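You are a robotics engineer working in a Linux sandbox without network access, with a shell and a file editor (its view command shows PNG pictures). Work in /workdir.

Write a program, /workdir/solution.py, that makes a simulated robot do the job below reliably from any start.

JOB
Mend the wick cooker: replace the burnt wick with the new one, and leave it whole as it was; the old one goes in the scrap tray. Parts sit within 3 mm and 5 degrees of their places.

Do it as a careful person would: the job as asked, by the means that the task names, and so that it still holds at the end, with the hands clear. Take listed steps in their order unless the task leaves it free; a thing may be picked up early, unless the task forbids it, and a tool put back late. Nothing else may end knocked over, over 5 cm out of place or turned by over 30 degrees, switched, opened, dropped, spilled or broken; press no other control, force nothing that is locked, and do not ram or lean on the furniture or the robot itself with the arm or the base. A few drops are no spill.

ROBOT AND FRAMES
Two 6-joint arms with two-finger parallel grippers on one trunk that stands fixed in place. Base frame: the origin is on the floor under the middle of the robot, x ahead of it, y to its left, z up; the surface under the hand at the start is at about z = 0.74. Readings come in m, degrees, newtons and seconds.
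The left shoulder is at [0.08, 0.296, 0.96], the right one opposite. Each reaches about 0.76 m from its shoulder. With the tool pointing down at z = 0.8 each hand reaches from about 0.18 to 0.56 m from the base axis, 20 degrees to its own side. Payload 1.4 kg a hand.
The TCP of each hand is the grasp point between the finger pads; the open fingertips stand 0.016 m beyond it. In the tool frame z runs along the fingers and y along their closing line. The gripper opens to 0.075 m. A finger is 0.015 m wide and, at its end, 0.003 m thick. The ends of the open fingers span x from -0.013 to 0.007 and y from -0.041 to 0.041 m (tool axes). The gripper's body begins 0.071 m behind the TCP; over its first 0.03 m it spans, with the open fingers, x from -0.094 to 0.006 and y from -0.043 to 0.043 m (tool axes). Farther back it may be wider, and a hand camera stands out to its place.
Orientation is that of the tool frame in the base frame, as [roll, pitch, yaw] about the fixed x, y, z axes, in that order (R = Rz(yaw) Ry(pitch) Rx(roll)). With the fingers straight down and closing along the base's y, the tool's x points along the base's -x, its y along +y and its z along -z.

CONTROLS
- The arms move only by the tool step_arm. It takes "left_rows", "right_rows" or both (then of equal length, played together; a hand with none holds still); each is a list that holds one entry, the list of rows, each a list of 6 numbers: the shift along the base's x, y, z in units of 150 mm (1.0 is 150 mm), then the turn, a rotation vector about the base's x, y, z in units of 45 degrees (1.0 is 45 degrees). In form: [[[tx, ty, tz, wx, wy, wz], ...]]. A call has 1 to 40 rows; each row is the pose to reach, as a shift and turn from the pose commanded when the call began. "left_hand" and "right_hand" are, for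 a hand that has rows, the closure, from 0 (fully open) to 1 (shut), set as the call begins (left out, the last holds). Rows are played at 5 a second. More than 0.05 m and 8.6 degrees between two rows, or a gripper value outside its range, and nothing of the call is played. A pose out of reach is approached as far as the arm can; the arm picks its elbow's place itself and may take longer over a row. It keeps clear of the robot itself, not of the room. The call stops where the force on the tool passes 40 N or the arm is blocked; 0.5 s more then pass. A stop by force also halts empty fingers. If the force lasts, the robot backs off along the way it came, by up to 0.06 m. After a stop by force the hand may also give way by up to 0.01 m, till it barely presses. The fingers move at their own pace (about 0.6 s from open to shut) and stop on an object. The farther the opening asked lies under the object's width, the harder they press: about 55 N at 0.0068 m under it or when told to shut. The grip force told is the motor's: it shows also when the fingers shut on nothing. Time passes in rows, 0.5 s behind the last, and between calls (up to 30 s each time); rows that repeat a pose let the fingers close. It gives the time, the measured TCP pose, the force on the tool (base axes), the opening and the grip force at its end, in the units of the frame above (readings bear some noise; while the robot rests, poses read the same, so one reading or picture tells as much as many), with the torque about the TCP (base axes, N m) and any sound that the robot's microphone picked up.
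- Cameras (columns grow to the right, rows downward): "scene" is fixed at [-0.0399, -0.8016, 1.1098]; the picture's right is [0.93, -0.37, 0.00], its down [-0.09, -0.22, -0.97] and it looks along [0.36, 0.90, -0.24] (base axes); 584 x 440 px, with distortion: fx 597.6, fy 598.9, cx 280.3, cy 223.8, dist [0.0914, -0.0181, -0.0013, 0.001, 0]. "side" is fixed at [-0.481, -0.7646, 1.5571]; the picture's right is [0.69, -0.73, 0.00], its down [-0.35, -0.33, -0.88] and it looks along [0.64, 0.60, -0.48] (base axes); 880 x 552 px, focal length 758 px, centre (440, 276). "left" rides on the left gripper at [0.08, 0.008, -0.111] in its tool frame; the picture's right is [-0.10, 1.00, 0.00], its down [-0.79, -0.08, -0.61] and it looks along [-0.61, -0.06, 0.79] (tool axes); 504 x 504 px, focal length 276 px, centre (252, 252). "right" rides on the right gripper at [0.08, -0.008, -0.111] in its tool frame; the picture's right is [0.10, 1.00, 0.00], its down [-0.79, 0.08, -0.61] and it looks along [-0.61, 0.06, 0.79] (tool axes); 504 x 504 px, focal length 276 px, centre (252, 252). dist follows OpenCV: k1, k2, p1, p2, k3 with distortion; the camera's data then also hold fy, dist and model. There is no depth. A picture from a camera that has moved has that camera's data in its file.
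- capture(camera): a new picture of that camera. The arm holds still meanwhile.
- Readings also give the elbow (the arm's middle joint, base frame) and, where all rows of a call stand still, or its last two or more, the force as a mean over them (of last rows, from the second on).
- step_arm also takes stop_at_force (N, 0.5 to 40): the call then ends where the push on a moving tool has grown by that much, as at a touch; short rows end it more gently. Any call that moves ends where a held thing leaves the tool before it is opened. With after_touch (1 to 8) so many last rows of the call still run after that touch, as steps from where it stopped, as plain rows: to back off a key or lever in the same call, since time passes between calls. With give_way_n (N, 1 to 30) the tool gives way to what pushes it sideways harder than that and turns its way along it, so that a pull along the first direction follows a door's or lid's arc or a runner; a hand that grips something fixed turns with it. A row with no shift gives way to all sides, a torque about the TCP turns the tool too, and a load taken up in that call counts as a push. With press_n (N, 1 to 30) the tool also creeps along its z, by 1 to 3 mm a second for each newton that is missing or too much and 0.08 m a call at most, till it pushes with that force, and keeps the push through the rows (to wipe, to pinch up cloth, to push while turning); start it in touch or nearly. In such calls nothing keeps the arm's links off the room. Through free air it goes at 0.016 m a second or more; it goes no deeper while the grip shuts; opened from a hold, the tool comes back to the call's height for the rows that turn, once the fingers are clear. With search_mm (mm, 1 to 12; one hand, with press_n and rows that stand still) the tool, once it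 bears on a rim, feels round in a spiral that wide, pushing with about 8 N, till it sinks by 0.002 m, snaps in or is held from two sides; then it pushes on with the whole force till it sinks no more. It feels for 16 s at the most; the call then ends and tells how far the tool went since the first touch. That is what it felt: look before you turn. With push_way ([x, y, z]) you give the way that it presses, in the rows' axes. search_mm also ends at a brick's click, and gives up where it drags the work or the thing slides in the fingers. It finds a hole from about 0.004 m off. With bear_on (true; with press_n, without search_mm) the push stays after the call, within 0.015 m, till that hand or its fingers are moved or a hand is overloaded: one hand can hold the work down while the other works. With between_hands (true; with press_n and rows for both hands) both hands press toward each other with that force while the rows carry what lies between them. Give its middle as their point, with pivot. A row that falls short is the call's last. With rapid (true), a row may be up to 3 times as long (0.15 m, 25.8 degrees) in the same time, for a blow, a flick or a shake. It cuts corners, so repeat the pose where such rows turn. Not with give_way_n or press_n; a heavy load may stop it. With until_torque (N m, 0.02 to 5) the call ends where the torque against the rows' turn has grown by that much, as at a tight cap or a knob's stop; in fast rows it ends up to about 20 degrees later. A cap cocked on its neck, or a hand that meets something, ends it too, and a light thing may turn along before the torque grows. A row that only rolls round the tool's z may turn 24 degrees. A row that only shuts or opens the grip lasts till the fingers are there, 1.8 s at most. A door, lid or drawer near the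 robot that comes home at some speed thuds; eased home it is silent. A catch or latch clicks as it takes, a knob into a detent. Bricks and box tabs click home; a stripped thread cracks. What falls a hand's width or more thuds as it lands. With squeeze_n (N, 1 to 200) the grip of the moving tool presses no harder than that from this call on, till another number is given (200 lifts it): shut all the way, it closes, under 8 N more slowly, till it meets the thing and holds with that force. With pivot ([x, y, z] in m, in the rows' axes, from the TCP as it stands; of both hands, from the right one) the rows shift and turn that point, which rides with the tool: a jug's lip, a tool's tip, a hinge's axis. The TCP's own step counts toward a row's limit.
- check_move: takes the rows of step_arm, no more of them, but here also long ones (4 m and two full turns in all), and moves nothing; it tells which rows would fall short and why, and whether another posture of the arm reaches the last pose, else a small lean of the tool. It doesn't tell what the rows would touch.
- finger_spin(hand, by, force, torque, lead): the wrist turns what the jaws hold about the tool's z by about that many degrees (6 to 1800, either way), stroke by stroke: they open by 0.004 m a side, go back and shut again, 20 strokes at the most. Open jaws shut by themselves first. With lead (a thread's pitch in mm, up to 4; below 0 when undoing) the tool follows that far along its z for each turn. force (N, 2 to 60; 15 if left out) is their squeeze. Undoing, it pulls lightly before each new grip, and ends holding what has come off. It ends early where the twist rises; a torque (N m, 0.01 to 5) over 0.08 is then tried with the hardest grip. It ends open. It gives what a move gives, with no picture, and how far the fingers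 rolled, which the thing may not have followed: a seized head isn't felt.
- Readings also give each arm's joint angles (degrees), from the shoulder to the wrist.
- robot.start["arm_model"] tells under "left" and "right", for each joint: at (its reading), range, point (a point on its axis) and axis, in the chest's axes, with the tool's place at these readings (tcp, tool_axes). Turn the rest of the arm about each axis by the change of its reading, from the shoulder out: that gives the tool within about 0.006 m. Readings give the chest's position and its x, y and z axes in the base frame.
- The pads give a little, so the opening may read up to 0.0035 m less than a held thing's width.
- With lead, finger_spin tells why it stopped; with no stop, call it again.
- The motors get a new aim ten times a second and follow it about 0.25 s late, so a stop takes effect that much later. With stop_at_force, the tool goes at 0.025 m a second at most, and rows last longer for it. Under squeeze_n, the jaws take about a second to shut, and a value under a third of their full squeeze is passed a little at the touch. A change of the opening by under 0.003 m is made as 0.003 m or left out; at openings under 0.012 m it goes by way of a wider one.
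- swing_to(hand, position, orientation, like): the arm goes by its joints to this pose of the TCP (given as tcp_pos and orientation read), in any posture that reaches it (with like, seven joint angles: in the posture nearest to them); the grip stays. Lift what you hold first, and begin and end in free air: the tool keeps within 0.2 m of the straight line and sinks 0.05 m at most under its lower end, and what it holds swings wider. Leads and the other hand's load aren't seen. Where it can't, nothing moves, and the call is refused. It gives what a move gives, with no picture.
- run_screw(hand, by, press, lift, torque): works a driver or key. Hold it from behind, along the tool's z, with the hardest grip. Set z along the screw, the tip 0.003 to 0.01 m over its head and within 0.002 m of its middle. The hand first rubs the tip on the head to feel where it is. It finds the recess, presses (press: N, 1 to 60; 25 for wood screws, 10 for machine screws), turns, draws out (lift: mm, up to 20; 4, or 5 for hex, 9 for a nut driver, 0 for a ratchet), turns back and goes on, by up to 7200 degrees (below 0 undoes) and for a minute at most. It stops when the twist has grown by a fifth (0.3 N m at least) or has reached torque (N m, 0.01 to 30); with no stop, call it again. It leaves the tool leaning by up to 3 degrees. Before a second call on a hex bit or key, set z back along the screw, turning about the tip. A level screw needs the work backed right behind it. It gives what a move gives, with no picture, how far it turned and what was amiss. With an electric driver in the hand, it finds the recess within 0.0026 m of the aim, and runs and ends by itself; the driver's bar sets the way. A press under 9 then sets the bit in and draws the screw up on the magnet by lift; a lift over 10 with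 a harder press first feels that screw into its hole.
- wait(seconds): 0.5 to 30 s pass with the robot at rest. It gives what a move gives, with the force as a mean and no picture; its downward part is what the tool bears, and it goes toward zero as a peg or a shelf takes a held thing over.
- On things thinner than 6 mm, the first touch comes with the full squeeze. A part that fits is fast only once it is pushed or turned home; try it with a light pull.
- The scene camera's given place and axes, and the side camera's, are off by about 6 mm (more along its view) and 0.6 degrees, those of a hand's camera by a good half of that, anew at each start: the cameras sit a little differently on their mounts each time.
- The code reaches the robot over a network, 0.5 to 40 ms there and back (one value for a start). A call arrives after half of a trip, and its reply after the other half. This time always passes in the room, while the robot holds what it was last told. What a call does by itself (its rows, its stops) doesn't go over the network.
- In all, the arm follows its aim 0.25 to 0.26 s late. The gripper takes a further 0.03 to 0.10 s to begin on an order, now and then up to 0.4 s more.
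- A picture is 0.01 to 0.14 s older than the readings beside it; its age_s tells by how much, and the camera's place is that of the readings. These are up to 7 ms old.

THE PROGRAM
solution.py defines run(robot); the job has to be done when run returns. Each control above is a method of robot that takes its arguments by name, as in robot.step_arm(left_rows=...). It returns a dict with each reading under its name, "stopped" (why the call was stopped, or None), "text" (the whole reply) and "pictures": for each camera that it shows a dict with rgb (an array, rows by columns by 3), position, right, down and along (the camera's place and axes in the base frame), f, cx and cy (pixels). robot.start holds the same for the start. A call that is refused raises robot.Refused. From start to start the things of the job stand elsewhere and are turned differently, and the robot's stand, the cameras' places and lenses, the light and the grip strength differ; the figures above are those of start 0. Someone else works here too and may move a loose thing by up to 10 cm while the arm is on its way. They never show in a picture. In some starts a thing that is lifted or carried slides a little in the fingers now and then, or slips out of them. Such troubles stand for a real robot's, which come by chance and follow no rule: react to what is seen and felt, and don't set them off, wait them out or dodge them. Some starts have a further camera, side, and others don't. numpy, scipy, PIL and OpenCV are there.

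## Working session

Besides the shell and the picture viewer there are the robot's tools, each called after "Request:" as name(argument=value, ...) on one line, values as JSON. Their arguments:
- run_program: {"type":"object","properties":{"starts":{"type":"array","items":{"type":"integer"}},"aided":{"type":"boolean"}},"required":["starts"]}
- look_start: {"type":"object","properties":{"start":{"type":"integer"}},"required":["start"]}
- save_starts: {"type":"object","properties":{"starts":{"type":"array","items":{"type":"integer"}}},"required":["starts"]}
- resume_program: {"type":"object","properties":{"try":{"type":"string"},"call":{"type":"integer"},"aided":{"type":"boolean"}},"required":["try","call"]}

Start 0 reads:
time_s: 0.0
left_tcp_pos: [0.3108, 0.2484, 1.0279]
left_orientation: [180.0, 0.8, 179.7]
left_wrist_force: [-1.0, 0.0, -0.5]
left_moment: [0.04, 0.0, 0.05]
left_opening: 0.075
left_grasp_force: 0.1
left_joint angles: [10.1, 6.0, 0.0, 87.1, 86.0, 90.1, 9.8]
left_elbow: [0.1072, 0.292, 1.2229]
right_tcp_pos: [0.3988, -0.2974, 0.8828]
right_orientation: [-179.9, 0.9, -178.4]
right_wrist_force: [-0.7, -0.5, -0.5]
right_moment: [0.03, -0.01, 0.02]
right_opening: 0.075
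right_grasp_force: 0.1
right_joint angles: [0.6, 26.5, 0.0, 94.0, 58.6, 90.1, -1.0]
right_elbow: [0.198, -0.2988, 1.196]
chest position: [-0.0001, -0.0001, 0.9602]
chest axes: [[1.0, 0.0, 0.0], [0.0, 1.0, 0.0], [0.0, 0.0, 1.0]]
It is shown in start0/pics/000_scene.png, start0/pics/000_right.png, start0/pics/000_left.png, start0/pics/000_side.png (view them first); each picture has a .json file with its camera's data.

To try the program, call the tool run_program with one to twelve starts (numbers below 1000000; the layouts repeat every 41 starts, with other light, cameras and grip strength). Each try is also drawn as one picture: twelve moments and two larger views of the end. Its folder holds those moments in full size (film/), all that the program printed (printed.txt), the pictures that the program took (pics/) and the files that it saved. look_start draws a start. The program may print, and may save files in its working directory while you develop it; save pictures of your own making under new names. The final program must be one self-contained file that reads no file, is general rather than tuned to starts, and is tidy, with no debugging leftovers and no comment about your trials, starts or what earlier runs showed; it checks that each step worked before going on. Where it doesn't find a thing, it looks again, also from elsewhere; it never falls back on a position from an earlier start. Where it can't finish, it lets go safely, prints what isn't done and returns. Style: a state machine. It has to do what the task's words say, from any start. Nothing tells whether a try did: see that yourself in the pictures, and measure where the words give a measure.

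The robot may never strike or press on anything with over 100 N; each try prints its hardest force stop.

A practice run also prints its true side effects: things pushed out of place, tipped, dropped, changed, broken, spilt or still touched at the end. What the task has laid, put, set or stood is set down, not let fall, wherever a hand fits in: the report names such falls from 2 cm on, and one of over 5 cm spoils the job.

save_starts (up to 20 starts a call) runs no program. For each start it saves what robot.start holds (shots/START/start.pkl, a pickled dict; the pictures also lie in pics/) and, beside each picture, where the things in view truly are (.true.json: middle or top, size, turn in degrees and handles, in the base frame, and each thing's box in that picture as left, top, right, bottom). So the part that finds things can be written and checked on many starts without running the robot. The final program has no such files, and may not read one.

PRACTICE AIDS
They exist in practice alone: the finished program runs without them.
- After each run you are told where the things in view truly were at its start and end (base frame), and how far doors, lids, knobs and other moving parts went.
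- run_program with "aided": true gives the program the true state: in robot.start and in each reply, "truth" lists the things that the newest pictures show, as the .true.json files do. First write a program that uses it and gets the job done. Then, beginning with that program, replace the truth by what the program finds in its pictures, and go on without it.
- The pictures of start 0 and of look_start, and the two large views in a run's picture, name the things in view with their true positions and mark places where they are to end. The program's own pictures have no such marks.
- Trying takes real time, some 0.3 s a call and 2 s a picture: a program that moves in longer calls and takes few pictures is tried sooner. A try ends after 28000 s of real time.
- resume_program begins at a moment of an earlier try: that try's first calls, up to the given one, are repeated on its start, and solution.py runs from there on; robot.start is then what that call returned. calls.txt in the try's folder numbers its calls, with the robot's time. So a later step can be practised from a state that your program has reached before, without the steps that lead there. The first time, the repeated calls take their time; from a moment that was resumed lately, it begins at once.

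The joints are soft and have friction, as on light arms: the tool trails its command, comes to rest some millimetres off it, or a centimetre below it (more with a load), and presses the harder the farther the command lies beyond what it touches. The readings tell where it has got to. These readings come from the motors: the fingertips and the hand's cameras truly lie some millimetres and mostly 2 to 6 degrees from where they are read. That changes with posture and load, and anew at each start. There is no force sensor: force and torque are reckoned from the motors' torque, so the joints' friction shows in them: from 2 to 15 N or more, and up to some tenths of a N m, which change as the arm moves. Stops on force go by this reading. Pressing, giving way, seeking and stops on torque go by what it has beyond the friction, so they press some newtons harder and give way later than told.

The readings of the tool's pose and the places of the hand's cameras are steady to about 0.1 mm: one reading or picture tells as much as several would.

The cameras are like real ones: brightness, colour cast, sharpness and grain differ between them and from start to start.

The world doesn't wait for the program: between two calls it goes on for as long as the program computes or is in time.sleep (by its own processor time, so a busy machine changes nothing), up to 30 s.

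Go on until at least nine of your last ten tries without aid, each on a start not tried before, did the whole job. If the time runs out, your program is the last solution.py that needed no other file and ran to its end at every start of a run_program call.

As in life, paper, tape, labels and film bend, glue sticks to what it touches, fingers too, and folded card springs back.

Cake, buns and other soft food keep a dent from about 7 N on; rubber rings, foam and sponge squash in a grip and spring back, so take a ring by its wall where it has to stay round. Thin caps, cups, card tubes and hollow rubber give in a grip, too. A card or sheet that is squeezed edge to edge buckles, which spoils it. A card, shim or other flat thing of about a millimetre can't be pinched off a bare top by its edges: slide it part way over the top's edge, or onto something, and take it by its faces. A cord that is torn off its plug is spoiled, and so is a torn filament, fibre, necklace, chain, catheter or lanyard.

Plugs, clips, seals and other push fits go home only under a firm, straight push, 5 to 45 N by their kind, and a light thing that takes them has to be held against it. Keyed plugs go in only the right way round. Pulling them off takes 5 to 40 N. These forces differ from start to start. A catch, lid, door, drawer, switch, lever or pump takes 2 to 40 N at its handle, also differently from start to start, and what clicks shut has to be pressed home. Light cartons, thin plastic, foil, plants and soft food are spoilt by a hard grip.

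```bash
cd /workdir; ls -laR . | head -50; nproc; free -g; python3 -c "import sys; print(sys.version)"; pip list 2>/dev/null | head -50
```

```text
.:
total 16
drwxr-xr-x  4 agent agent 4096 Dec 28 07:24 .
drwxr-xr-x 22 root  root  4096 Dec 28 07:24 ..
drwxr-xr-x  2 agent agent 4096 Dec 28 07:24 pics
drwxr-xr-x  3 agent agent 4096 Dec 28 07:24 start0

./pics:
total 8
drwxr-xr-x 2 agent agent 4096 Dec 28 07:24 .
drwxr-xr-x 4 agent agent 4096 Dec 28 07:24 ..

./start0:
total 12
drwxr-xr-x 3 agent agent 4096 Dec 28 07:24 .
drwxr-xr-x 4 agent agent 4096 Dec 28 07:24 ..
drwxr-xr-x 2 agent agent 4096 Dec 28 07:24 pics

./start0/pics:
total 1684
drwxr-xr-x 2 agent agent   4096 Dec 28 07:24 .
drwxr-xr-x 3 agent agent   4096 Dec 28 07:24 ..
-rw-r--r-- 1 agent agent    197 Jan  1  1970 000_left.json
-rw-r--r-- 1 agent agent 366750 Jan  1  1970 000_left.png
-rw-r--r-- 1 agent agent    199 Jan  1  1970 000_right.json
-rw-r--r-- 1 agent agent 309229 Jan  1  1970 000_right.png
-rw-r--r-- 1 agent agent    276 Jan  1  1970 000_scene.json
-rw-r--r-- 1 agent agent 301104 Jan  1  1970 000_scene.png
-rw-r--r-- 1 agent agent    198 Jan  1  1970 000_side.json
-rw-r--r-- 1 agent agent 715319 Jan  1  1970 000_side.png
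2
               total        used        free      shared  buff/cache   available
Mem:               3           0           3           0           0           3
Swap:              0           0           0
3.13.15 (main, Aug  5 2026, 12:25:43) [GCC 15.3.0]
```

View /workdir/start0/pics/000_scene.png

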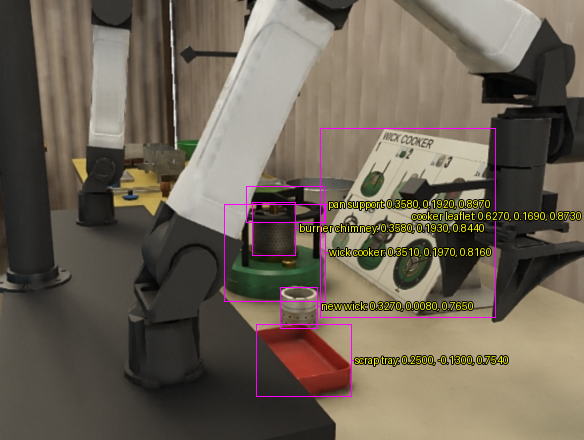

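View /workdir/start0/pics/000_right.png

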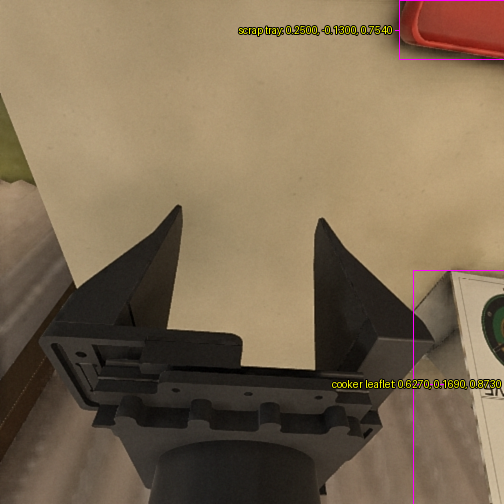

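View /workdir/start0/pics/000_left.png

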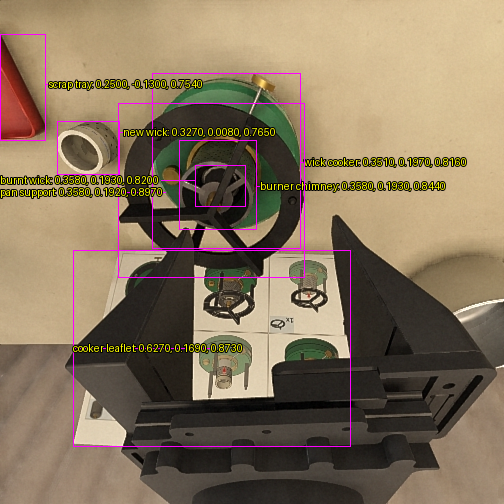

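View /workdir/start0/pics/000_side.png

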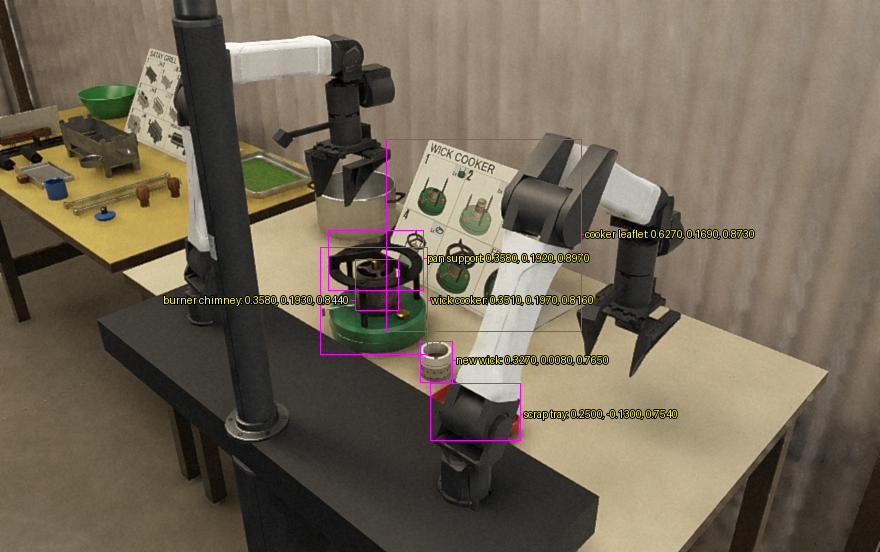

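Request:
save_starts(starts=[0,1,2,3,4,5,6,7,8,9,10,11,12,13,14,15,16,17,18,19])

```text
shots/0: start.pkl, pics/000_scene.true.json, pics/000_right.true.json, pics/000_left.true.json, pics/000_side.true.json
shots/1: start.pkl, pics/000_scene.true.json, pics/000_right.true.json, pics/000_left.true.json, pics/000_side.true.json
shots/2: start.pkl, pics/000_scene.true.json, pics/000_right.true.json, pics/000_left.true.json, pics/000_side.true.json
shots/3: start.pkl, pics/000_scene.true.json, pics/000_right.true.json, pics/000_left.true.json, pics/000_side.true.json
shots/4: start.pkl, pics/000_scene.true.json, pics/000_right.true.json, pics/000_left.true.json, pics/000_side.true.json
shots/5: start.pkl, pics/000_scene.true.json, pics/000_right.true.json, pics/000_left.true.json, pics/000_side.true.json
shots/6: start.pkl, pics/000_scene.true.json, pics/000_right.true.json, pics/000_left.true.json, pics/000_side.true.json
shots/7: start.pkl, pics/000_scene.true.json, pics/000_right.true.json, pics/000_left.true.json, pics/000_side.true.json
shots/8: start.pkl, pics/000_scene.true.json, pics/000_right.true.json, pics/000_left.true.json, pics/000_side.true.json
shots/9: start.pkl, pics/000_scene.true.json, pics/000_right.true.json, pics/000_left.true.json, pics/000_side.true.json
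shots/10: start.pkl, pics/000_scene.true.json, pics/000_right.true.json, pics/000_left.true.json, pics/000_side.true.json
shots/11: start.pkl, pics/000_scene.true.json, pics/000_right.true.json, pics/000_left.true.json, pics/000_side.true.json
shots/12: start.pkl, pics/000_scene.true.json, pics/000_right.true.json, pics/000_left.true.json, pics/000_side.true.json
shots/13: start.pkl, pics/000_scene.true.json, pics/000_right.true.json, pics/000_left.true.json, pics/000_side.true.json
shots/14: start.pkl, pics/000_scene.true.json, pics/000_right.true.json, pics/000_left.true.json, pics/000_side.true.json
shots/15: start.pkl, pics/000_scene.true.json, pics/000_right.true.json, pics/000_left.true.json, pics/000_side.true.json
shots/16: start.pkl, pics/000_scene.true.json, pics/000_right.true.json, pics/000_left.true.json, pics/000_side.true.json
shots/17: start.pkl, pics/000_scene.true.json, pics/000_right.true.json, pics/000_left.true.json, pics/000_side.true.json
shots/18: start.pkl, pics/000_scene.true.json, pics/000_right.true.json, pics/000_left.true.json, pics/000_side.true.json
shots/19: start.pkl, pics/000_scene.true.json, pics/000_right.true.json, pics/000_left.true.json, pics/000_side.true.json
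```

```bash
cd /workdir; cat start0/pics/*.json; python3 -c "
import numpy, scipy, cv2, PIL
print(numpy.__version__, scipy.__version__, cv2.__version__, PIL.__version__)
"; python3 -c "import matplotlib" ; python3 -c "import torch"; python3 -c "import sklearn"; which gcc g++ cc
```

```text
{"position": [0.2284, 0.2569, 1.138], "right": [0.102, 0.9948, -0.0002], "down": [0.7778, -0.0796, 0.6236], "along": [0.6202, -0.0638, -0.7818], "f": 275.8, "cx": 252.0, "cy": 252.0, "age_s": 0.02}{"position": [0.3163, -0.3084, 0.9917], "right": [-0.1247, 0.9922, -0.0045], "down": [0.7754, 0.1003, 0.6235], "along": [0.619, 0.0743, -0.7819], "f": 275.8, "cx": 252.0, "cy": 252.0, "age_s": 0.042}{"position": [-0.0399, -0.8016, 1.1098], "right": [0.9288, -0.3706, 0.0], "down": [-0.0879, -0.2204, -0.9714], "along": [0.36, 0.9023, -0.2373], "f": 597.6, "cx": 280.3, "cy": 223.8, "fy": 598.9, "dist": [0.0914, -0.0181, -0.0013, 0.001, 0], "model": "radial", "age_s": 0.034}{"position": [-0.481, -0.7646, 1.5571], "right": [0.6857, -0.7279, 0.0], "down": [-0.3487, -0.3285, -0.8778], "along": [0.6389, 0.6019, -0.479], "f": 758.3, "cx": 440.0, "cy": 276.0, "age_s": 0.025}2.3.5 1.16.1 4.12.0 12.3.0Traceback (most recent call last):
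  File "<string>", line 1, in <module>
    import matplotlib
ModuleNotFoundError: No module named 'matplotlib'
Traceback (most recent call last):
  File "<string>", line 1, in <module>
    import torch
ModuleNotFoundError: No module named 'torch'
Traceback (most recent call last):
  File "<string>", line 1, in <module>
    import sklearn
ModuleNotFoundError: No module named 'sklearn'
which: no gcc in (/usr/local/sbin:/usr/local/bin:/usr/sbin:/usr/bin:/sbin:/bin)
which: no g++ in (/usr/local/sbin:/usr/local/bin:/usr/sbin:/usr/bin:/sbin:/bin)
which: no cc in (/usr/local/sbin:/usr/local/bin:/usr/sbin:/usr/bin:/sbin:/bin)
```

```bash
cd /workdir; ls -la shots/0 shots/0/pics; for c in scene right left side; do echo; echo $c; cat shots/0/pics/000_$c.true.json; done; python3 -c "
import pickle
d=pickle.load(open('shots/0/start.pkl','rb'))
for k,v in d.items():
    if k=='pictures':
        for c,p in v.items():
            print(c,{kk:(vv if kk!='rgb' else vv.shape) for kk,vv in p.items()})
    else: print(repr(k),':',repr(v))
"
```

```text
shots/0:
total 3684
drwxr-xr-x  3 agent agent    4096 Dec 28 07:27 .
drwxr-xr-x 22 agent agent    4096 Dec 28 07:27 ..
drwxr-xr-x  2 agent agent    4096 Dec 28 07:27 pics
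-rw-r--r--  1 agent agent 3757382 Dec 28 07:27 start.pkl

shots/0/pics:
total 1760
drwxr-xr-x 2 agent agent   4096 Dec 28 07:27 .
drwxr-xr-x 3 agent agent   4096 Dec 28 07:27 ..
-rw-r--r-- 1 agent agent    197 Jan  1  1970 000_left.json
-rw-r--r-- 1 agent agent 374705 Jan  1  1970 000_left.png
-rw-r--r-- 1 agent agent   1220 Jan  1  1970 000_left.true.json
-rw-r--r-- 1 agent agent    199 Jan  1  1970 000_right.json
-rw-r--r-- 1 agent agent 325868 Jan  1  1970 000_right.png
-rw-r--r-- 1 agent agent   1079 Jan  1  1970 000_right.true.json
-rw-r--r-- 1 agent agent    276 Jan  1  1970 000_scene.json
-rw-r--r-- 1 agent agent 305023 Jan  1  1970 000_scene.png
-rw-r--r-- 1 agent agent   1198 Jan  1  1970 000_scene.true.json
-rw-r--r-- 1 agent agent    198 Jan  1  1970 000_side.json
-rw-r--r-- 1 agent agent 748039 Jan  1  1970 000_side.png
-rw-r--r-- 1 agent agent   1198 Jan  1  1970 000_side.true.json

scene
{"time_s": 0.0, "things": [{"name": "wick cooker", "centre": [0.351, 0.197, 0.816], "size": [0.19, 0.205, 0.152], "yaw": -120.0, "tilt": 0, "foot_top_z": [0.74, 0.892], "box": [224, 204, 325, 301]}, {"name": "new wick", "centre": [0.327, 0.008, 0.765], "size": [0.056, 0.056, 0.05], "yaw": -27.0, "tilt": 0, "foot_top_z": [0.74, 0.79], "box": [280, 287, 317, 328]}, {"name": "burner chimney", "centre": [0.358, 0.193, 0.844], "size": [0.078, 0.078, 0.099], "yaw": -120.0, "tilt": 0, "foot_top_z": [0.795, 0.894], "box": [252, 202, 295, 255]}, {"name": "pan support", "centre": [0.358, 0.192, 0.897], "size": [0.18, 0.18, 0.034], "yaw": -120.0, "tilt": 0, "foot_top_z": [0.88, 0.914], "box": [246, 186, 324, 222]}, {"name": "burnt wick", "centre": [0.358, 0.193, 0.82], "size": [0.056, 0.056, 0.05], "yaw": -120.0, "tilt": 0, "foot_top_z": [0.795, 0.845]}, {"name": "scrap tray", "centre":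 [0.25, -0.13, 0.754], "size": [0.15, 0.12, 0.028], "yaw": -90.0, "tilt": 0, "foot_top_z": [0.74, 0.768], "box": [256, 324, 351, 396]}, {"name": "cooker leaflet", "centre": [0.627, 0.169, 0.873], "size": [0.42, 0.193, 0.265], "yaw": -94.0, "tilt": 0, "foot_top_z": [0.74, 1.005], "box": [320, 128, 495, 317]}]}
right
{"time_s": 0.0, "things": [{"name": "wick cooker", "centre": [0.351, 0.197, 0.816], "size": [0.19, 0.205, 0.152], "yaw": -120.0, "tilt": 0, "foot_top_z": [0.74, 0.892]}, {"name": "new wick", "centre": [0.327, 0.008, 0.765], "size": [0.056, 0.056, 0.05], "yaw": -27.0, "tilt": 0, "foot_top_z": [0.74, 0.79]}, {"name": "burner chimney", "centre": [0.358, 0.193, 0.844], "size": [0.078, 0.078, 0.099], "yaw": -120.0, "tilt": 0, "foot_top_z": [0.795, 0.894]}, {"name": "pan support", "centre": [0.358, 0.192, 0.897], "size": [0.18, 0.18, 0.034], "yaw": -120.0, "tilt": 0, "foot_top_z": [0.88, 0.914]}, {"name": "burnt wick", "centre": [0.358, 0.193, 0.82], "size": [0.056, 0.056, 0.05], "yaw": -120.0, "tilt": 0, "foot_top_z": [0.795, 0.845]}, {"name": "scrap tray", "centre": [0.25, -0.13, 0.754], "size": [0.15, 0.12, 0.028], "yaw": -90.0, "tilt": 0, "foot_top_z": [0.74, 0.768], "box": [399, 0, 504, 59]}, {"name": "cooker leaflet", "centre": [0.627, 0.169, 0.873], "size": [0.42, 0.193, 0.265], "yaw": -94.0, "tilt": 0, "foot_top_z": [0.74, 1.005], "box": [413, 270, 504, 504]}]}
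left
{"time_s": 0.0, "things": [{"name": "wick cooker", "centre": [0.351, 0.197, 0.816], "size": [0.19, 0.205, 0.152], "yaw": -120.0, "tilt": 0, "foot_top_z": [0.74, 0.892], "box": [152, 73, 300, 248]}, {"name": "new wick", "centre": [0.327, 0.008, 0.765], "size": [0.056, 0.056, 0.05], "yaw": -27.0, "tilt": 0, "foot_top_z": [0.74, 0.79], "box": [57, 121, 119, 174]}, {"name": "burner chimney", "centre": [0.358, 0.193, 0.844], "size": [0.078, 0.078, 0.099], "yaw": -120.0, "tilt": 0, "foot_top_z": [0.795, 0.894], "box": [179, 140, 256, 229]}, {"name": "pan support", "centre": [0.358, 0.192, 0.897], "size": [0.18, 0.18, 0.034], "yaw": -120.0, "tilt": 0, "foot_top_z": [0.88, 0.914], "box": [118, 103, 304, 277]}, {"name": "burnt wick", "centre": [0.358, 0.193, 0.82], "size": [0.056, 0.056, 0.05], "yaw": -120.0, "tilt": 0, "foot_top_z": [0.795, 0.845], "box": [195, 165, 245, 206]}, {"name": "scrap tray", "centre": [0.25, -0.13, 0.754], "size": [0.15, 0.12, 0.028], "yaw": -90.0, "tilt": 0, "foot_top_z": [0.74, 0.768], "box": [0, 34, 45, 140]}, {"name": "cooker leaflet", "centre": [0.627, 0.169, 0.873], "size": [0.42, 0.193, 0.265], "yaw": -94.0, "tilt": 0, "foot_top_z": [0.74, 1.005], "box": [73, 250, 350, 446]}]}
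side
{"time_s": 0.0, "things": [{"name": "wick cooker", "centre": [0.351, 0.197, 0.816], "size": [0.19, 0.205, 0.152], "yaw": -120.0, "tilt": 0, "foot_top_z": [0.74, 0.892], "box": [320, 247, 427, 354]}, {"name": "new wick", "centre": [0.327, 0.008, 0.765], "size": [0.056, 0.056, 0.05], "yaw": -27.0, "tilt": 0, "foot_top_z": [0.74, 0.79], "box": [420, 341, 452, 382]}, {"name": "burner chimney", "centre": [0.358, 0.193, 0.844], "size": [0.078, 0.078, 0.099], "yaw": -120.0, "tilt": 0, "foot_top_z": [0.795, 0.894], "box": [355, 259, 398, 310]}, {"name": "pan support", "centre": [0.358, 0.192, 0.897], "size": [0.18, 0.18, 0.034], "yaw": -120.0, "tilt": 0, "foot_top_z": [0.88, 0.914], "box": [328, 230, 423, 290]}, {"name": "burnt wick", "centre": [0.358, 0.193, 0.82], "size": [0.056, 0.056, 0.05], "yaw": -120.0, "tilt": 0, "foot_top_z": [0.795, 0.845]}, {"name": "scrap tray", "centre": [0.25, -0.13, 0.754], "size": [0.15, 0.12, 0.028], "yaw": -90.0, "tilt": 0, "foot_top_z": [0.74, 0.768], "box": [430, 383, 520, 440]}, {"name": "cooker leaflet", "centre": [0.627, 0.169, 0.873], "size": [0.42, 0.193, 0.265], "yaw": -94.0, "tilt": 0, "foot_top_z": [0.74, 1.005], "box": [386, 139, 581, 331]}]}'stopped' : None
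'text' : 'time_s: 0.0\nleft_tcp_pos: [0.3108, 0.2484, 1.0279]\nleft_orientation: [180.0, 0.8, 179.7]\nleft_wrist_force: [-1.0, 0.0, -0.5]\nleft_moment: [0.04, 0.0, 0.05]\nleft_opening: 0.075\nleft_grasp_force: 0.1\nleft_joint angles: [10.1, 6.0, 0.0, 87.1, 86.0, 90.1, 9.8]\nleft_elbow: [0.1072, 0.292, 1.2229]\nright_tcp_pos: [0.3988, -0.2974, 0.8828]\nright_orientation: [-179.9, 0.9, -178.4]\nright_wrist_force: [-0.7, -0.5, -0.5]\nright_moment: [0.03, -0.01, 0.02]\nright_opening: 0.075\nright_grasp_force: 0.1\nright_joint angles: [0.6, 26.5, 0.0, 94.0, 58.6, 90.1, -1.0]\nright_elbow: [0.198, -0.2988, 1.196]\nchest position: [-0.0001, -0.0001, 0.9602]\nchest axes: [[1.0, 0.0, 0.0], [0.0, 1.0, 0.0], [0.0, 0.0, 1.0]]'
'time_s' : 0.0
'left_tcp_pos' : [0.3108, 0.2484, 1.0279]
'left_orientation' : [180.0, 0.8, 179.7]
'left_wrist_force' : [-1.0, 0.0, -0.5]
'left_moment' : [0.04, 0.0, 0.05]
'left_opening' : 0.075
'left_grasp_force' : 0.1
'left_joint angles' : [10.1, 6.0, 0.0, 87.1, 86.0, 90.1, 9.8]
'left_elbow' : [0.1072, 0.292, 1.2229]
'right_tcp_pos' : [0.3988, -0.2974, 0.8828]
'right_orientation' : [-179.9, 0.9, -178.4]
'right_wrist_force' : [-0.7, -0.5, -0.5]
'right_moment' : [0.03, -0.01, 0.02]
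'right_opening' : 0.075
'right_grasp_force' : 0.1
'right_joint angles' : [0.6, 26.5, 0.0, 94.0, 58.6, 90.1, -1.0]
'right_elbow' : [0.198, -0.2988, 1.196]
'chest position' : [-0.0001, -0.0001, 0.9602]
'chest axes' : [[1.0, 0.0, 0.0], [0.0, 1.0, 0.0], [0.0, 0.0, 1.0]]
scene {'position': array([-0.0399, -0.8016,  1.1098]), 'right': array([ 0.9288, -0.3706,  0.    ]), 'down': array([-0.0879, -0.2204, -0.9714]), 'along': array([ 0.36  ,  0.9023, -0.2373]), 'f': 597.6, 'cx': 280.3, 'cy': 223.8, 'fy': 598.9, 'dist': array([ 0.0914, -0.0181, -0.0013,  0.001 ,  0.    ]), 'model': 'radial', 'age_s': 0.034, 'rgb': (440, 584, 3)}
right {'position': array([ 0.3163, -0.3084,  0.9917]), 'right': array([-0.1247,  0.9922, -0.0045]), 'down': array([0.7754, 0.1003, 0.6235]), 'along': array([ 0.619 ,  0.0743, -0.7819]), 'f': 275.8, 'cx': 252.0, 'cy': 252.0, 'age_s': 0.042, 'rgb': (504, 504, 3)}
left {'position': array([0.2284, 0.2569, 1.138 ]), 'right': array([ 1.020e-01,  9.948e-01, -2.000e-04]), 'down': array([ 0.7778, -0.0796,  0.6236]), 'along': array([ 0.6202, -0.0638, -0.7818]), 'f': 275.8, 'cx': 252.0, 'cy': 252.0, 'age_s': 0.02, 'rgb': (504, 504, 3)}
side {'position': array([-0.481 , -0.7646,  1.5571]), 'right': array([ 0.6857, -0.7279,  0.    ]), 'down': array([-0.3487, -0.3285, -0.8778]), 'along': array([ 0.6389,  0.6019, -0.479 ]), 'f': 758.3, 'cx': 440.0, 'cy': 276.0, 'age_s': 0.025, 'rgb': (552, 880, 3)}
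'arm_model' : {'left': {'at': [10.07, 6.04, 0.0, 87.15, 85.98, 90.15, 9.79], 'range': [[-148.0, 173.0], [-88.0, 118.0], [0.0, 0.0], [2.0, 175.0], [-88.0, 88.0], [2.0, 178.0], [-118.0, 118.0]], 'point': [[0.06, 0.3, -0.0409], [0.0797, 0.2965, 0.0], [0.0797, 0.2965, 0.0], [0.107, 0.2916, 0.2625], [0.3512, 0.2483, 0.3088], [0.3911, 0.2412, 0.2354], [0.3528, 0.2481, 0.1995]], 'axis': [[0.0, 0.0, -1.0], [0.1748, 0.9846, 0.0], [0.0, 0.0, 0.0], [0.1748, 0.9846, 0.0], [0.1748, 0.9846, 0.0], [0.9845, -0.1748, 0.0146], [-0.0148, 0.0, 0.9999]], 'slides': [False, False, False, False, False, False, False], 'tcp': [0.3107, 0.2483, 0.0679], 'tool_axes': [[-0.9999, 0.0049, -0.0148], [0.0049, 1.0, 0.0001], [0.0148, 0.0, -0.9999]]}, 'right': {'at': [0.58, 26.45, 0.0, 94.04, 58.64, 90.06, -0.99], 'range': [[-148.0, 173.0], [-88.0, 118.0], [0.0, 0.0], [2.0, 175.0], [-88.0, 88.0], [2.0, 178.0], [-118.0, 118.0]], 'point': [[0.06, -0.3, -0.0409], [0.08, -0.2998, 0.0], [0.08, -0.2998, 0.0], [0.1976, -0.2986, 0.2364], [0.4391, -0.2961, 0.1637], [0.4798, -0.2957, 0.0903], [0.4408, -0.2961, 0.0544]], 'axis': [[0.0, 0.0, 1.0], [-0.0102, 0.9999, 0.0], [0.0, 0.0, 0.0], [-0.0102, 0.9999, 0.0], [-0.0102, 0.9999, 0.0], [-0.9998, -0.0102, -0.0151], [0.0151, -0.0009, -0.9999]], 'slides': [False, False, False, False, False, False, False], 'tcp': [0.3988, -0.2975, -0.0772], 'tool_axes': [[-0.9995, -0.0274, -0.0151], [-0.0274, 0.9996, -0.0013], [0.0151, -0.0009, -0.9999]]}}
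```

Request:
save_starts(starts=[20,21,22,23,24,25,26,27,28,29,30,31,32,33,34,35,36,37,38,39])

```text
shots/20: start.pkl, pics/000_scene.true.json, pics/000_right.true.json, pics/000_left.true.json, pics/000_side.true.json
shots/21: start.pkl, pics/000_scene.true.json, pics/000_right.true.json, pics/000_left.true.json, pics/000_side.true.json
shots/22: start.pkl, pics/000_scene.true.json, pics/000_right.true.json, pics/000_left.true.json, pics/000_side.true.json
shots/23: start.pkl, pics/000_scene.true.json, pics/000_right.true.json, pics/000_left.true.json, pics/000_side.true.json
shots/24: start.pkl, pics/000_scene.true.json, pics/000_right.true.json, pics/000_left.true.json, pics/000_side.true.json
shots/25: start.pkl, pics/000_scene.true.json, pics/000_right.true.json, pics/000_left.true.json, pics/000_side.true.json
shots/26: start.pkl, pics/000_scene.true.json, pics/000_right.true.json, pics/000_left.true.json, pics/000_side.true.json
shots/27: start.pkl, pics/000_scene.true.json, pics/000_right.true.json, pics/000_left.true.json, pics/000_side.true.json
shots/28: start.pkl, pics/000_scene.true.json, pics/000_right.true.json, pics/000_left.true.json, pics/000_side.true.json
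shots/29: start.pkl, pics/000_scene.true.json, pics/000_right.true.json, pics/000_left.true.json, pics/000_side.true.json
shots/30: start.pkl, pics/000_scene.true.json, pics/000_right.true.json, pics/000_left.true.json, pics/000_side.true.json
shots/31: start.pkl, pics/000_scene.true.json, pics/000_right.true.json, pics/000_left.true.json, pics/000_side.true.json
shots/32: start.pkl, pics/000_scene.true.json, pics/000_right.true.json, pics/000_left.true.json, pics/000_side.true.json
shots/33: start.pkl, pics/000_scene.true.json, pics/000_right.true.json, pics/000_left.true.json, pics/000_side.true.json
shots/34: start.pkl, pics/000_scene.true.json, pics/000_right.true.json, pics/000_left.true.json, pics/000_side.true.json
shots/35: start.pkl, pics/000_scene.true.json, pics/000_right.true.json, pics/000_left.true.json, pics/000_side.true.json
shots/36: start.pkl, pics/000_scene.true.json, pics/000_right.true.json, pics/000_left.true.json, pics/000_side.true.json
shots/37: start.pkl, pics/000_scene.true.json, pics/000_right.true.json, pics/000_left.true.json, pics/000_side.true.json
shots/38: start.pkl, pics/000_scene.true.json, pics/000_right.true.json, pics/000_left.true.json, pics/000_side.true.json
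shots/39: start.pkl, pics/000_scene.true.json, pics/000_right.true.json, pics/000_left.true.json, pics/000_side.true.json
```

```bash
cd /workdir; cat > tab.py <<'E'
import json,pickle,glob,os,numpy as np
for s in range(41):
    if not os.path.exists(f'shots/{s}/start.pkl'): continue
    d=pickle.load(open(f'shots/{s}/start.pkl','rb'))
    T={}
    for f in glob.glob(f'shots/{s}/pics/*.true.json'):
        for t in json.load(open(f))['things']: T[t['name']]=t
    print(s, list(d['pictures']), 'L',d['left_tcp_pos'],'R',d['right_tcp_pos'], d['chest position'])
    for n,t in T.items():
        print('    %-15s'%n,t['centre'],t['size'],t['yaw'],t['foot_top_z'], {k:v for k,v in t.items() if k not in('name','centre','size','yaw','foot_top_z','box','tilt')})
E
python3 tab.py | head -170
```

```text
0 ['scene', 'right', 'left', 'side'] L [0.3108, 0.2484, 1.0279] R [0.3988, -0.2974, 0.8828] [-0.0001, -0.0001, 0.9602]
    wick cooker     [0.351, 0.197, 0.816] [0.19, 0.205, 0.152] -120.0 [0.74, 0.892] {}
    new wick        [0.327, 0.008, 0.765] [0.056, 0.056, 0.05] -27.0 [0.74, 0.79] {}
    burner chimney  [0.358, 0.193, 0.844] [0.078, 0.078, 0.099] -120.0 [0.795, 0.894] {}
    pan support     [0.358, 0.192, 0.897] [0.18, 0.18, 0.034] -120.0 [0.88, 0.914] {}
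    burnt wick      [0.358, 0.193, 0.82] [0.056, 0.056, 0.05] -120.0 [0.795, 0.845] {}
    scrap tray      [0.25, -0.13, 0.754] [0.15, 0.12, 0.028] -90.0 [0.74, 0.768] {}
    cooker leaflet  [0.627, 0.169, 0.873] [0.42, 0.193, 0.265] -94.0 [0.74, 1.005] {}
1 ['scene', 'right', 'left', 'side'] L [0.3001, 0.2645, 1.0283] R [0.3954, -0.2985, 0.8836] [0.0, 0.0, 0.9598]
    wick cooker     [0.455, 0.27, 0.816] [0.19, 0.205, 0.152] -126.0 [0.74, 0.892] {}
    new wick        [0.551, 0.068, 0.765] [0.056, 0.056, 0.05] 54.0 [0.74, 0.79] {}
    burner chimney  [0.461, 0.266, 0.844] [0.078, 0.078, 0.099] -126.0 [0.795, 0.894] {}
    pan support     [0.462, 0.265, 0.897] [0.18, 0.18, 0.034] -126.0 [0.88, 0.914] {}
    burnt wick      [0.461, 0.266, 0.82] [0.056, 0.056, 0.05] -126.0 [0.795, 0.845] {}Traceback (most recent call last):
  File "/workdir/tab.py", line 10, in <module>
    print('    %-15s'%n,t['centre'],t['size'],t['yaw'],t['foot_top_z'], {k:v for k,v in t.items() if k not in('name','centre','size','yaw','foot_top_z','box','tilt')})
                        ~^^^^^^^^^^
KeyError: 'centre'
```

```bash
cd /workdir; cat > tab.py <<'E'
import json,pickle,glob,os,numpy as np
for s in range(41):
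    if not os.path.exists(f'shots/{s}/start.pkl'): continue
    d=pickle.load(open(f'shots/{s}/start.pkl','rb'))
    T={}
    for f in glob.glob(f'shots/{s}/pics/*.true.json'):
        for t in json.load(open(f))['things']: T[t['name']]=t
    print(s, len(d['pictures']), 'L',d['left_tcp_pos'],'R',d['right_tcp_pos'], end=' ')
    f=lambda n: '%s %s'%(T[n].get('centre',T[n].get('top'))[:2],T[n].get('yaw')) if n in T else None
    print('chim',f('burner chimney'),'new',f('new wick'),'tray',f('scrap tray'),'leaf',f('cooker leaflet'), T['wick cooker']['foot_top_z'], [ (n) for n in T if n not in ('wick cooker','new wick','burner chimney','pan support','burnt wick','scrap tray','cooker leaflet')])
E
python3 tab.py; cat shots/1/pics/000_scene.true.json
```

```text
0 4 L [0.3108, 0.2484, 1.0279] R [0.3988, -0.2974, 0.8828] chim [0.358, 0.193] -120.0 new [0.327, 0.008] -27.0 tray [0.25, -0.13] -90.0 leaf [0.627, 0.169] -94.0 [0.74, 0.892] []
1 4 L [0.3001, 0.2645, 1.0283] R [0.3954, -0.2985, 0.8836] chim [0.461, 0.266] -126.0 new [0.551, 0.068] 54.0 tray [0.4, -0.08] -90.0 leaf None [0.74, 0.892] ['stove scrap']
2 4 L [0.1595, 0.5333, 1.0259] R [0.3999, -0.3057, 0.8832] chim [0.513, 0.348] -156.0 new [0.526, 0.109] -12.0 tray [0.4, -0.03] -90.0 leaf None [0.74, 0.892] ['stove scrap']
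3 4 L [0.2461, 0.4802, 1.0257] R [0.3991, -0.3028, 0.8835] chim [0.468, 0.14] -123.0 new [0.555, -0.217] -53.0 tray [0.4, -0.18] -90.0 leaf None [0.74, 0.892] ['stove scrap']
4 4 L [0.3155, 0.2451, 1.0282] R [0.4002, -0.3022, 0.883] chim [0.441, 0.183] -71.0 new [0.487, -0.067] -176.0 tray [0.3, -0.18] -90.0 leaf None [0.74, 0.892] ['stove scrap']
5 4 L [0.3017, 0.3216, 1.0288] R [0.3984, -0.2959, 0.883] chim [0.478, 0.237] -132.0 new [0.393, 0.034] 122.0 tray [0.4, -0.13] -90.0 leaf None [0.74, 0.892] ['stove scrap']
6 4 L [0.2365, 0.4856, 1.0236] R [0.3984, -0.3015, 0.8889] chim [0.448, 0.121] -79.0 new [0.414, -0.037] -89.0 tray [0.35, -0.18] -90.0 leaf None [0.74, 0.892] ['stove scrap']
7 4 L [0.2488, 0.1204, 1.0286] R [0.2563, -0.0887, 1.0279] chim [0.478, 0.117] -25.0 new [0.578, -0.254] 68.0 tray [0.4, -0.23] -90.0 leaf None [0.74, 0.892] ['stove scrap']
8 4 L [0.2917, 0.1721, 1.0287] R [0.3998, -0.3024, 0.8831] chim [0.394, 0.15] -45.0 new [0.497, -0.065] -139.0 tray [0.35, -0.13] -90.0 leaf None [0.74, 0.892] ['stove scrap']
9 4 L [0.2272, 0.4958, 1.0245] R [0.3985, -0.3008, 0.8894] chim [0.522, 0.187] -61.0 new [0.612, -0.068] -132.0 tray [0.4, -0.18] -90.0 leaf None [0.74, 0.892] ['stove scrap']
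10 4 L [0.2486, 0.478, 1.0279] R [0.3932, -0.3019, 0.8841] chim [0.471, 0.134] -81.0 new [0.566, -0.241] 167.0 tray [0.4, -0.18] -90.0 leaf None [0.74, 0.892] ['stove scrap']
11 4 L [0.3137, 0.3571, 1.0285] R [0.3986, -0.3056, 0.8836] chim [0.478, 0.293] -49.0 new [0.582, 0.042] -7.0 tray [0.4, -0.03] -90.0 leaf None [0.74, 0.892] ['stove scrap']
12 4 L [0.3186, 0.2329, 1.029] R [0.3994, -0.3031, 0.8825] chim [0.413, 0.176] -60.0 new [0.478, -0.166] 84.0 tray [0.3, -0.23] -90.0 leaf [0.679, 0.09] -94.0 [0.74, 0.892] ['stove scrap']
13 4 L [0.327, 0.2619, 1.0282] R [0.3997, -0.3024, 0.8833] chim [0.455, 0.225] -92.0 new [0.643, 0.173] -159.0 tray [0.4, -0.03] -90.0 leaf None [0.74, 0.892] ['stove scrap']
14 4 L [0.302, 0.2531, 1.0292] R [0.3983, -0.3018, 0.8834] chim [0.399, 0.156] -104.0 new [0.331, -0.025] -21.0 tray [0.25, -0.23] -90.0 leaf [0.669, -0.019] -93.0 [0.74, 0.892] ['stove scrap']
15 4 L [0.1761, 0.5272, 1.0258] R [0.3993, -0.3056, 0.8833] chim [0.482, 0.309] -106.0 new [0.508, 0.018] 117.0 tray [0.35, -0.08] -90.0 leaf None [0.74, 0.892] ['stove scrap']
16 4 L [0.3181, 0.2339, 1.0284] R [0.3973, -0.3019, 0.8825] chim [0.456, 0.177] -48.0 new [0.58, -0.064] -40.0 tray [0.35, -0.08] -90.0 leaf None [0.74, 0.892] ['stove scrap']
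17 4 L [0.213, 0.5082, 1.0251] R [0.3991, -0.3002, 0.8837] chim [0.451, 0.192] -135.0 new [0.478, 0.001] 30.0 tray [0.35, -0.13] -90.0 leaf None [0.74, 0.892] ['stove scrap']
18 4 L [0.22, 0.5034, 1.029] R [0.3991, -0.3054, 0.883] chim [0.482, 0.196] -36.0 new [0.508, -0.035] -139.0 tray [0.4, -0.18] -90.0 leaf None [0.74, 0.892] ['stove scrap']
19 4 L [0.2577, 0.3042, 1.0271] R [0.3992, -0.3046, 0.8836] chim [0.422, 0.268] -53.0 new [0.52, 0.023] 93.0 tray [0.35, -0.03] -90.0 leaf None [0.74, 0.892] ['stove scrap']
20 4 L [0.2849, 0.2809, 1.0279] R [0.399, -0.305, 0.8833] chim [0.361, 0.259] -93.0 new [0.482, 0.013] 92.0 tray [0.3, -0.03] -90.0 leaf None [0.74, 0.892] ['stove scrap']
21 4 L [0.3078, 0.3036, 1.0245] R [0.2518, -0.1136, 1.0288] chim [0.452, 0.072] -145.0 new [0.49, -0.205] -135.0 tray [0.35, -0.23] -90.0 leaf None [0.74, 0.892] ['stove scrap']
22 4 L [0.3078, 0.2992, 1.024] R [0.2544, -0.1012, 1.0282] chim [0.375, 0.005] -93.0 new [0.578, 0.115] -131.0 tray [0.35, -0.23] -90.0 leaf None [0.74, 0.892] ['stove scrap']
23 4 L [0.2407, 0.4886, 1.0267] R [0.398, -0.2996, 0.8836] chim [0.506, 0.164] -119.0 new [0.644, -0.14] 73.0 tray [0.4, -0.18] -90.0 leaf None [0.74, 0.892] ['stove scrap']
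24 4 L [0.2448, 0.1149, 1.0307] R [0.3979, -0.3047, 0.8836] chim [0.514, 0.108] -50.0 new [0.636, -0.171] -2.0 tray [0.4, -0.13] -90.0 leaf None [0.74, 0.892] ['stove scrap']
25 4 L [0.2945, 0.1601, 1.0287] R [0.2549, -0.1083, 1.0285] chim [0.435, 0.07] -112.0 new [0.619, -0.18] 61.0 tray [0.4, -0.18] -90.0 leaf None [0.74, 0.892] ['stove scrap']
26 4 L [0.2254, 0.5004, 1.0256] R [0.4004, -0.2996, 0.8842] chim [0.452, 0.193] -58.0 new [0.588, -0.174] -84.0 tray [0.35, -0.13] -90.0 leaf None [0.74, 0.892] ['stove scrap']
27 4 L [0.3221, 0.2322, 1.0278] R [0.2574, -0.0872, 1.0283] chim [0.449, 0.148] -39.0 new [0.52, -0.148] -173.0 tray [0.4, -0.18] -90.0 leaf None [0.74, 0.892] ['stove scrap']
28 4 L [0.2984, 0.1493, 1.0278] R [0.3969, -0.3066, 0.8831] chim [0.349, 0.132] -49.0 new [0.475, -0.167] 81.0 tray [0.3, -0.18] -90.0 leaf None [0.74, 0.892] ['stove scrap']
29 4 L [0.3192, 0.2352, 1.0296] R [0.3989, -0.3028, 0.8827] chim [0.486, 0.163] -129.0 new [0.625, -0.061] -176.0 tray [0.4, -0.18] -90.0 leaf None [0.74, 0.892] ['stove scrap']
30 4 L [0.2307, 0.4909, 1.0291] R [0.3995, -0.3006, 0.8829] chim [0.505, 0.173] -82.0 new [0.568, -0.121] -50.0 tray [0.4, -0.13] -90.0 leaf None [0.74, 0.892] ['stove scrap']
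31 4 L [0.2844, 0.2788, 1.0274] R [0.3924, -0.3056, 0.8876] chim [0.471, 0.267] -39.0 new [0.547, 0.009] -40.0 tray [0.4, -0.13] -90.0 leaf None [0.74, 0.892] ['stove scrap']
32 4 L [0.2803, 0.1812, 1.0289] R [0.3981, -0.3019, 0.8834] chim [0.375, 0.149] -113.0 new [0.514, -0.206] -84.0 tray [0.25, -0.18] -90.0 leaf [0.663, 0.081] -94.0 [0.74, 0.892] ['stove scrap']
33 4 L [0.3169, 0.2994, 1.028] R [0.3979, -0.3034, 0.8833] chim [0.463, 0.199] -77.0 new [0.576, -0.063] 178.0 tray [0.4, -0.08] -90.0 leaf None [0.74, 0.892] ['stove scrap']
34 4 L [0.2884, 0.1669, 1.0291] R [0.249, -0.1169, 1.0283] chim [0.425, 0.106] -53.0 new [0.489, -0.197] -175.0 tray [0.35, -0.23] -90.0 leaf None [0.74, 0.892] ['stove scrap']
35 4 L [0.2815, 0.1759, 1.0285] R [0.399, -0.3051, 0.8828] chim [0.467, 0.141] -131.0 new [0.458, -0.086] 24.0 tray [0.35, -0.23] -90.0 leaf None [0.74, 0.892] ['stove scrap']
36 4 L [0.2906, 0.1669, 1.0289] R [0.2576, -0.0948, 1.0281] chim [0.298, 0.108] -65.0 new [0.403, -0.134] -130.0 tray [0.25, -0.13] -90.0 leaf [0.655, 0.082] -95.0 [0.74, 0.892] ['stove scrap']
37 4 L [0.324, 0.2315, 1.0279] R [0.2575, -0.0931, 1.0275] chim [0.464, 0.138] -114.0 new [0.585, -0.071] 145.0 tray [0.4, -0.18] -90.0 leaf None [0.74, 0.892] ['stove scrap']
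38 4 L [0.295, 0.27, 1.0283] R [0.3978, -0.3062, 0.8829] chim [0.324, 0.183] -133.0 new [0.45, -0.008] -115.0 tray [0.25, -0.08] -90.0 leaf [0.637, 0.077] -89.0 [0.74, 0.892] ['stove scrap']
39 4 L [0.3087, 0.296, 1.0271] R [0.3199, -0.2365, 1.0288] chim [0.429, -0.03] -163.0 new [0.355, -0.256] -132.0 tray [0.247, -0.368] 166.0 leaf [0.6, -0.352] -128.0 [0.74, 0.892] ['stove scrap']
{"time_s": 0.0, "things": [{"name": "wick cooker", "centre": [0.455, 0.27, 0.816], "size": [0.19, 0.205, 0.152], "yaw": -126.0, "tilt": 0, "foot_top_z": [0.74, 0.892], "box": [189, 219, 304, 319]}, {"name": "new wick", "centre": [0.551, 0.068, 0.765], "size": [0.056, 0.056, 0.05], "yaw": 54.0, "tilt": 0, "foot_top_z": [0.74, 0.79], "box": [328, 298, 359, 342]}, {"name": "burner chimney", "centre": [0.461, 0.266, 0.844], "size": [0.078, 0.078, 0.099], "yaw": -126.0, "tilt": 0, "foot_top_z": [0.795, 0.894], "box": [228, 217, 272, 271]}, {"name": "pan support", "centre": [0.462, 0.265, 0.897], "size": [0.18, 0.18, 0.034], "yaw": -126.0, "tilt": 0, "foot_top_z": [0.88, 0.914], "box": [198, 202, 280, 236]}, {"name": "burnt wick", "centre": [0.461, 0.266, 0.82], "size": [0.056, 0.056, 0.05], "yaw": -126.0, "tilt": 0, "foot_top_z": [0.795, 0.845]}, {"name": "stove scrap", "top": [0.4, -0.08, 0.744], "size": [0.144, 0.114], "yaw": -90.0}, {"name": "scrap tray", "centre": [0.4, -0.08, 0.754], "size": [0.15, 0.12, 0.028], "yaw": -90.0, "tilt": 0, "foot_top_z": [0.74, 0.768], "box": [230, 344, 364, 430]}]}
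```

Request:
save_starts(starts=[40])

```text
shots/40: start.pkl, pics/000_scene.true.json, pics/000_right.true.json, pics/000_left.true.json, pics/000_side.true.json
```

```bash
cd /workdir; cat > mont.py <<'E'
import sys,cv2,numpy as np
def montage(files,out,cols,w=None,labels=None):
    ims=[cv2.imread(f) if isinstance(f,str) else f for f in files]
    if w: ims=[cv2.resize(i,(w,int(i.shape[0]*w/i.shape[1])),interpolation=cv2.INTER_AREA if w<i.shape[1] else cv2.INTER_CUBIC) for i in ims]
    H=max(i.shape[0] for i in ims);W=max(i.shape[1] for i in ims)
    rows=(len(ims)+cols-1)//cols
    M=np.zeros((rows*H,cols*W,3),np.uint8)
    for k,i in enumerate(ims):
        if i.ndim==2: i=cv2.cvtColor(i,cv2.COLOR_GRAY2BGR)
        y,x=(k//cols)*H,(k%cols)*W
        M[y:y+i.shape[0],x:x+i.shape[1]]=i
        l=labels[k] if labels else (files[k][-28:] if isinstance(files[k],str) else str(k))
        cv2.putText(M,l,(x+3,y+14),0,0.45,(0,255,255),1,cv2.LINE_AA)
    cv2.imwrite(out,M)
if __name__=='__main__':
    montage(sys.argv[4:],sys.argv[1],int(sys.argv[2]),int(sys.argv[3]) or None)
E
mkdir -p v; python3 mont.py v/a.png 4 440 $(for s in 1 2 3 4 7 9 12 13 21 22 36 39; do echo shots/$s/pics/000_side.png; done); python3 mont.py v/b.png 4 440 $(for s in 1 2 3 4 7 9 12 13 21 22 36 39; do echo shots/$s/pics/000_left.png; done);python3 mont.py v/c.png 4 440 $(for s in 1 2 3 4 7 9 12 13 21 22 36 39; do echo shots/$s/pics/000_scene.png; done); python3 tab.py | tail -1
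```

```text
40 4 L [0.2826, 0.1829, 1.028] R [0.2566, -0.0853, 1.0284] chim [0.426, 0.113] -98.0 new [0.583, -0.104] -137.0 tray [0.35, -0.13] -90.0 leaf None [0.74, 0.892] ['stove scrap']
```

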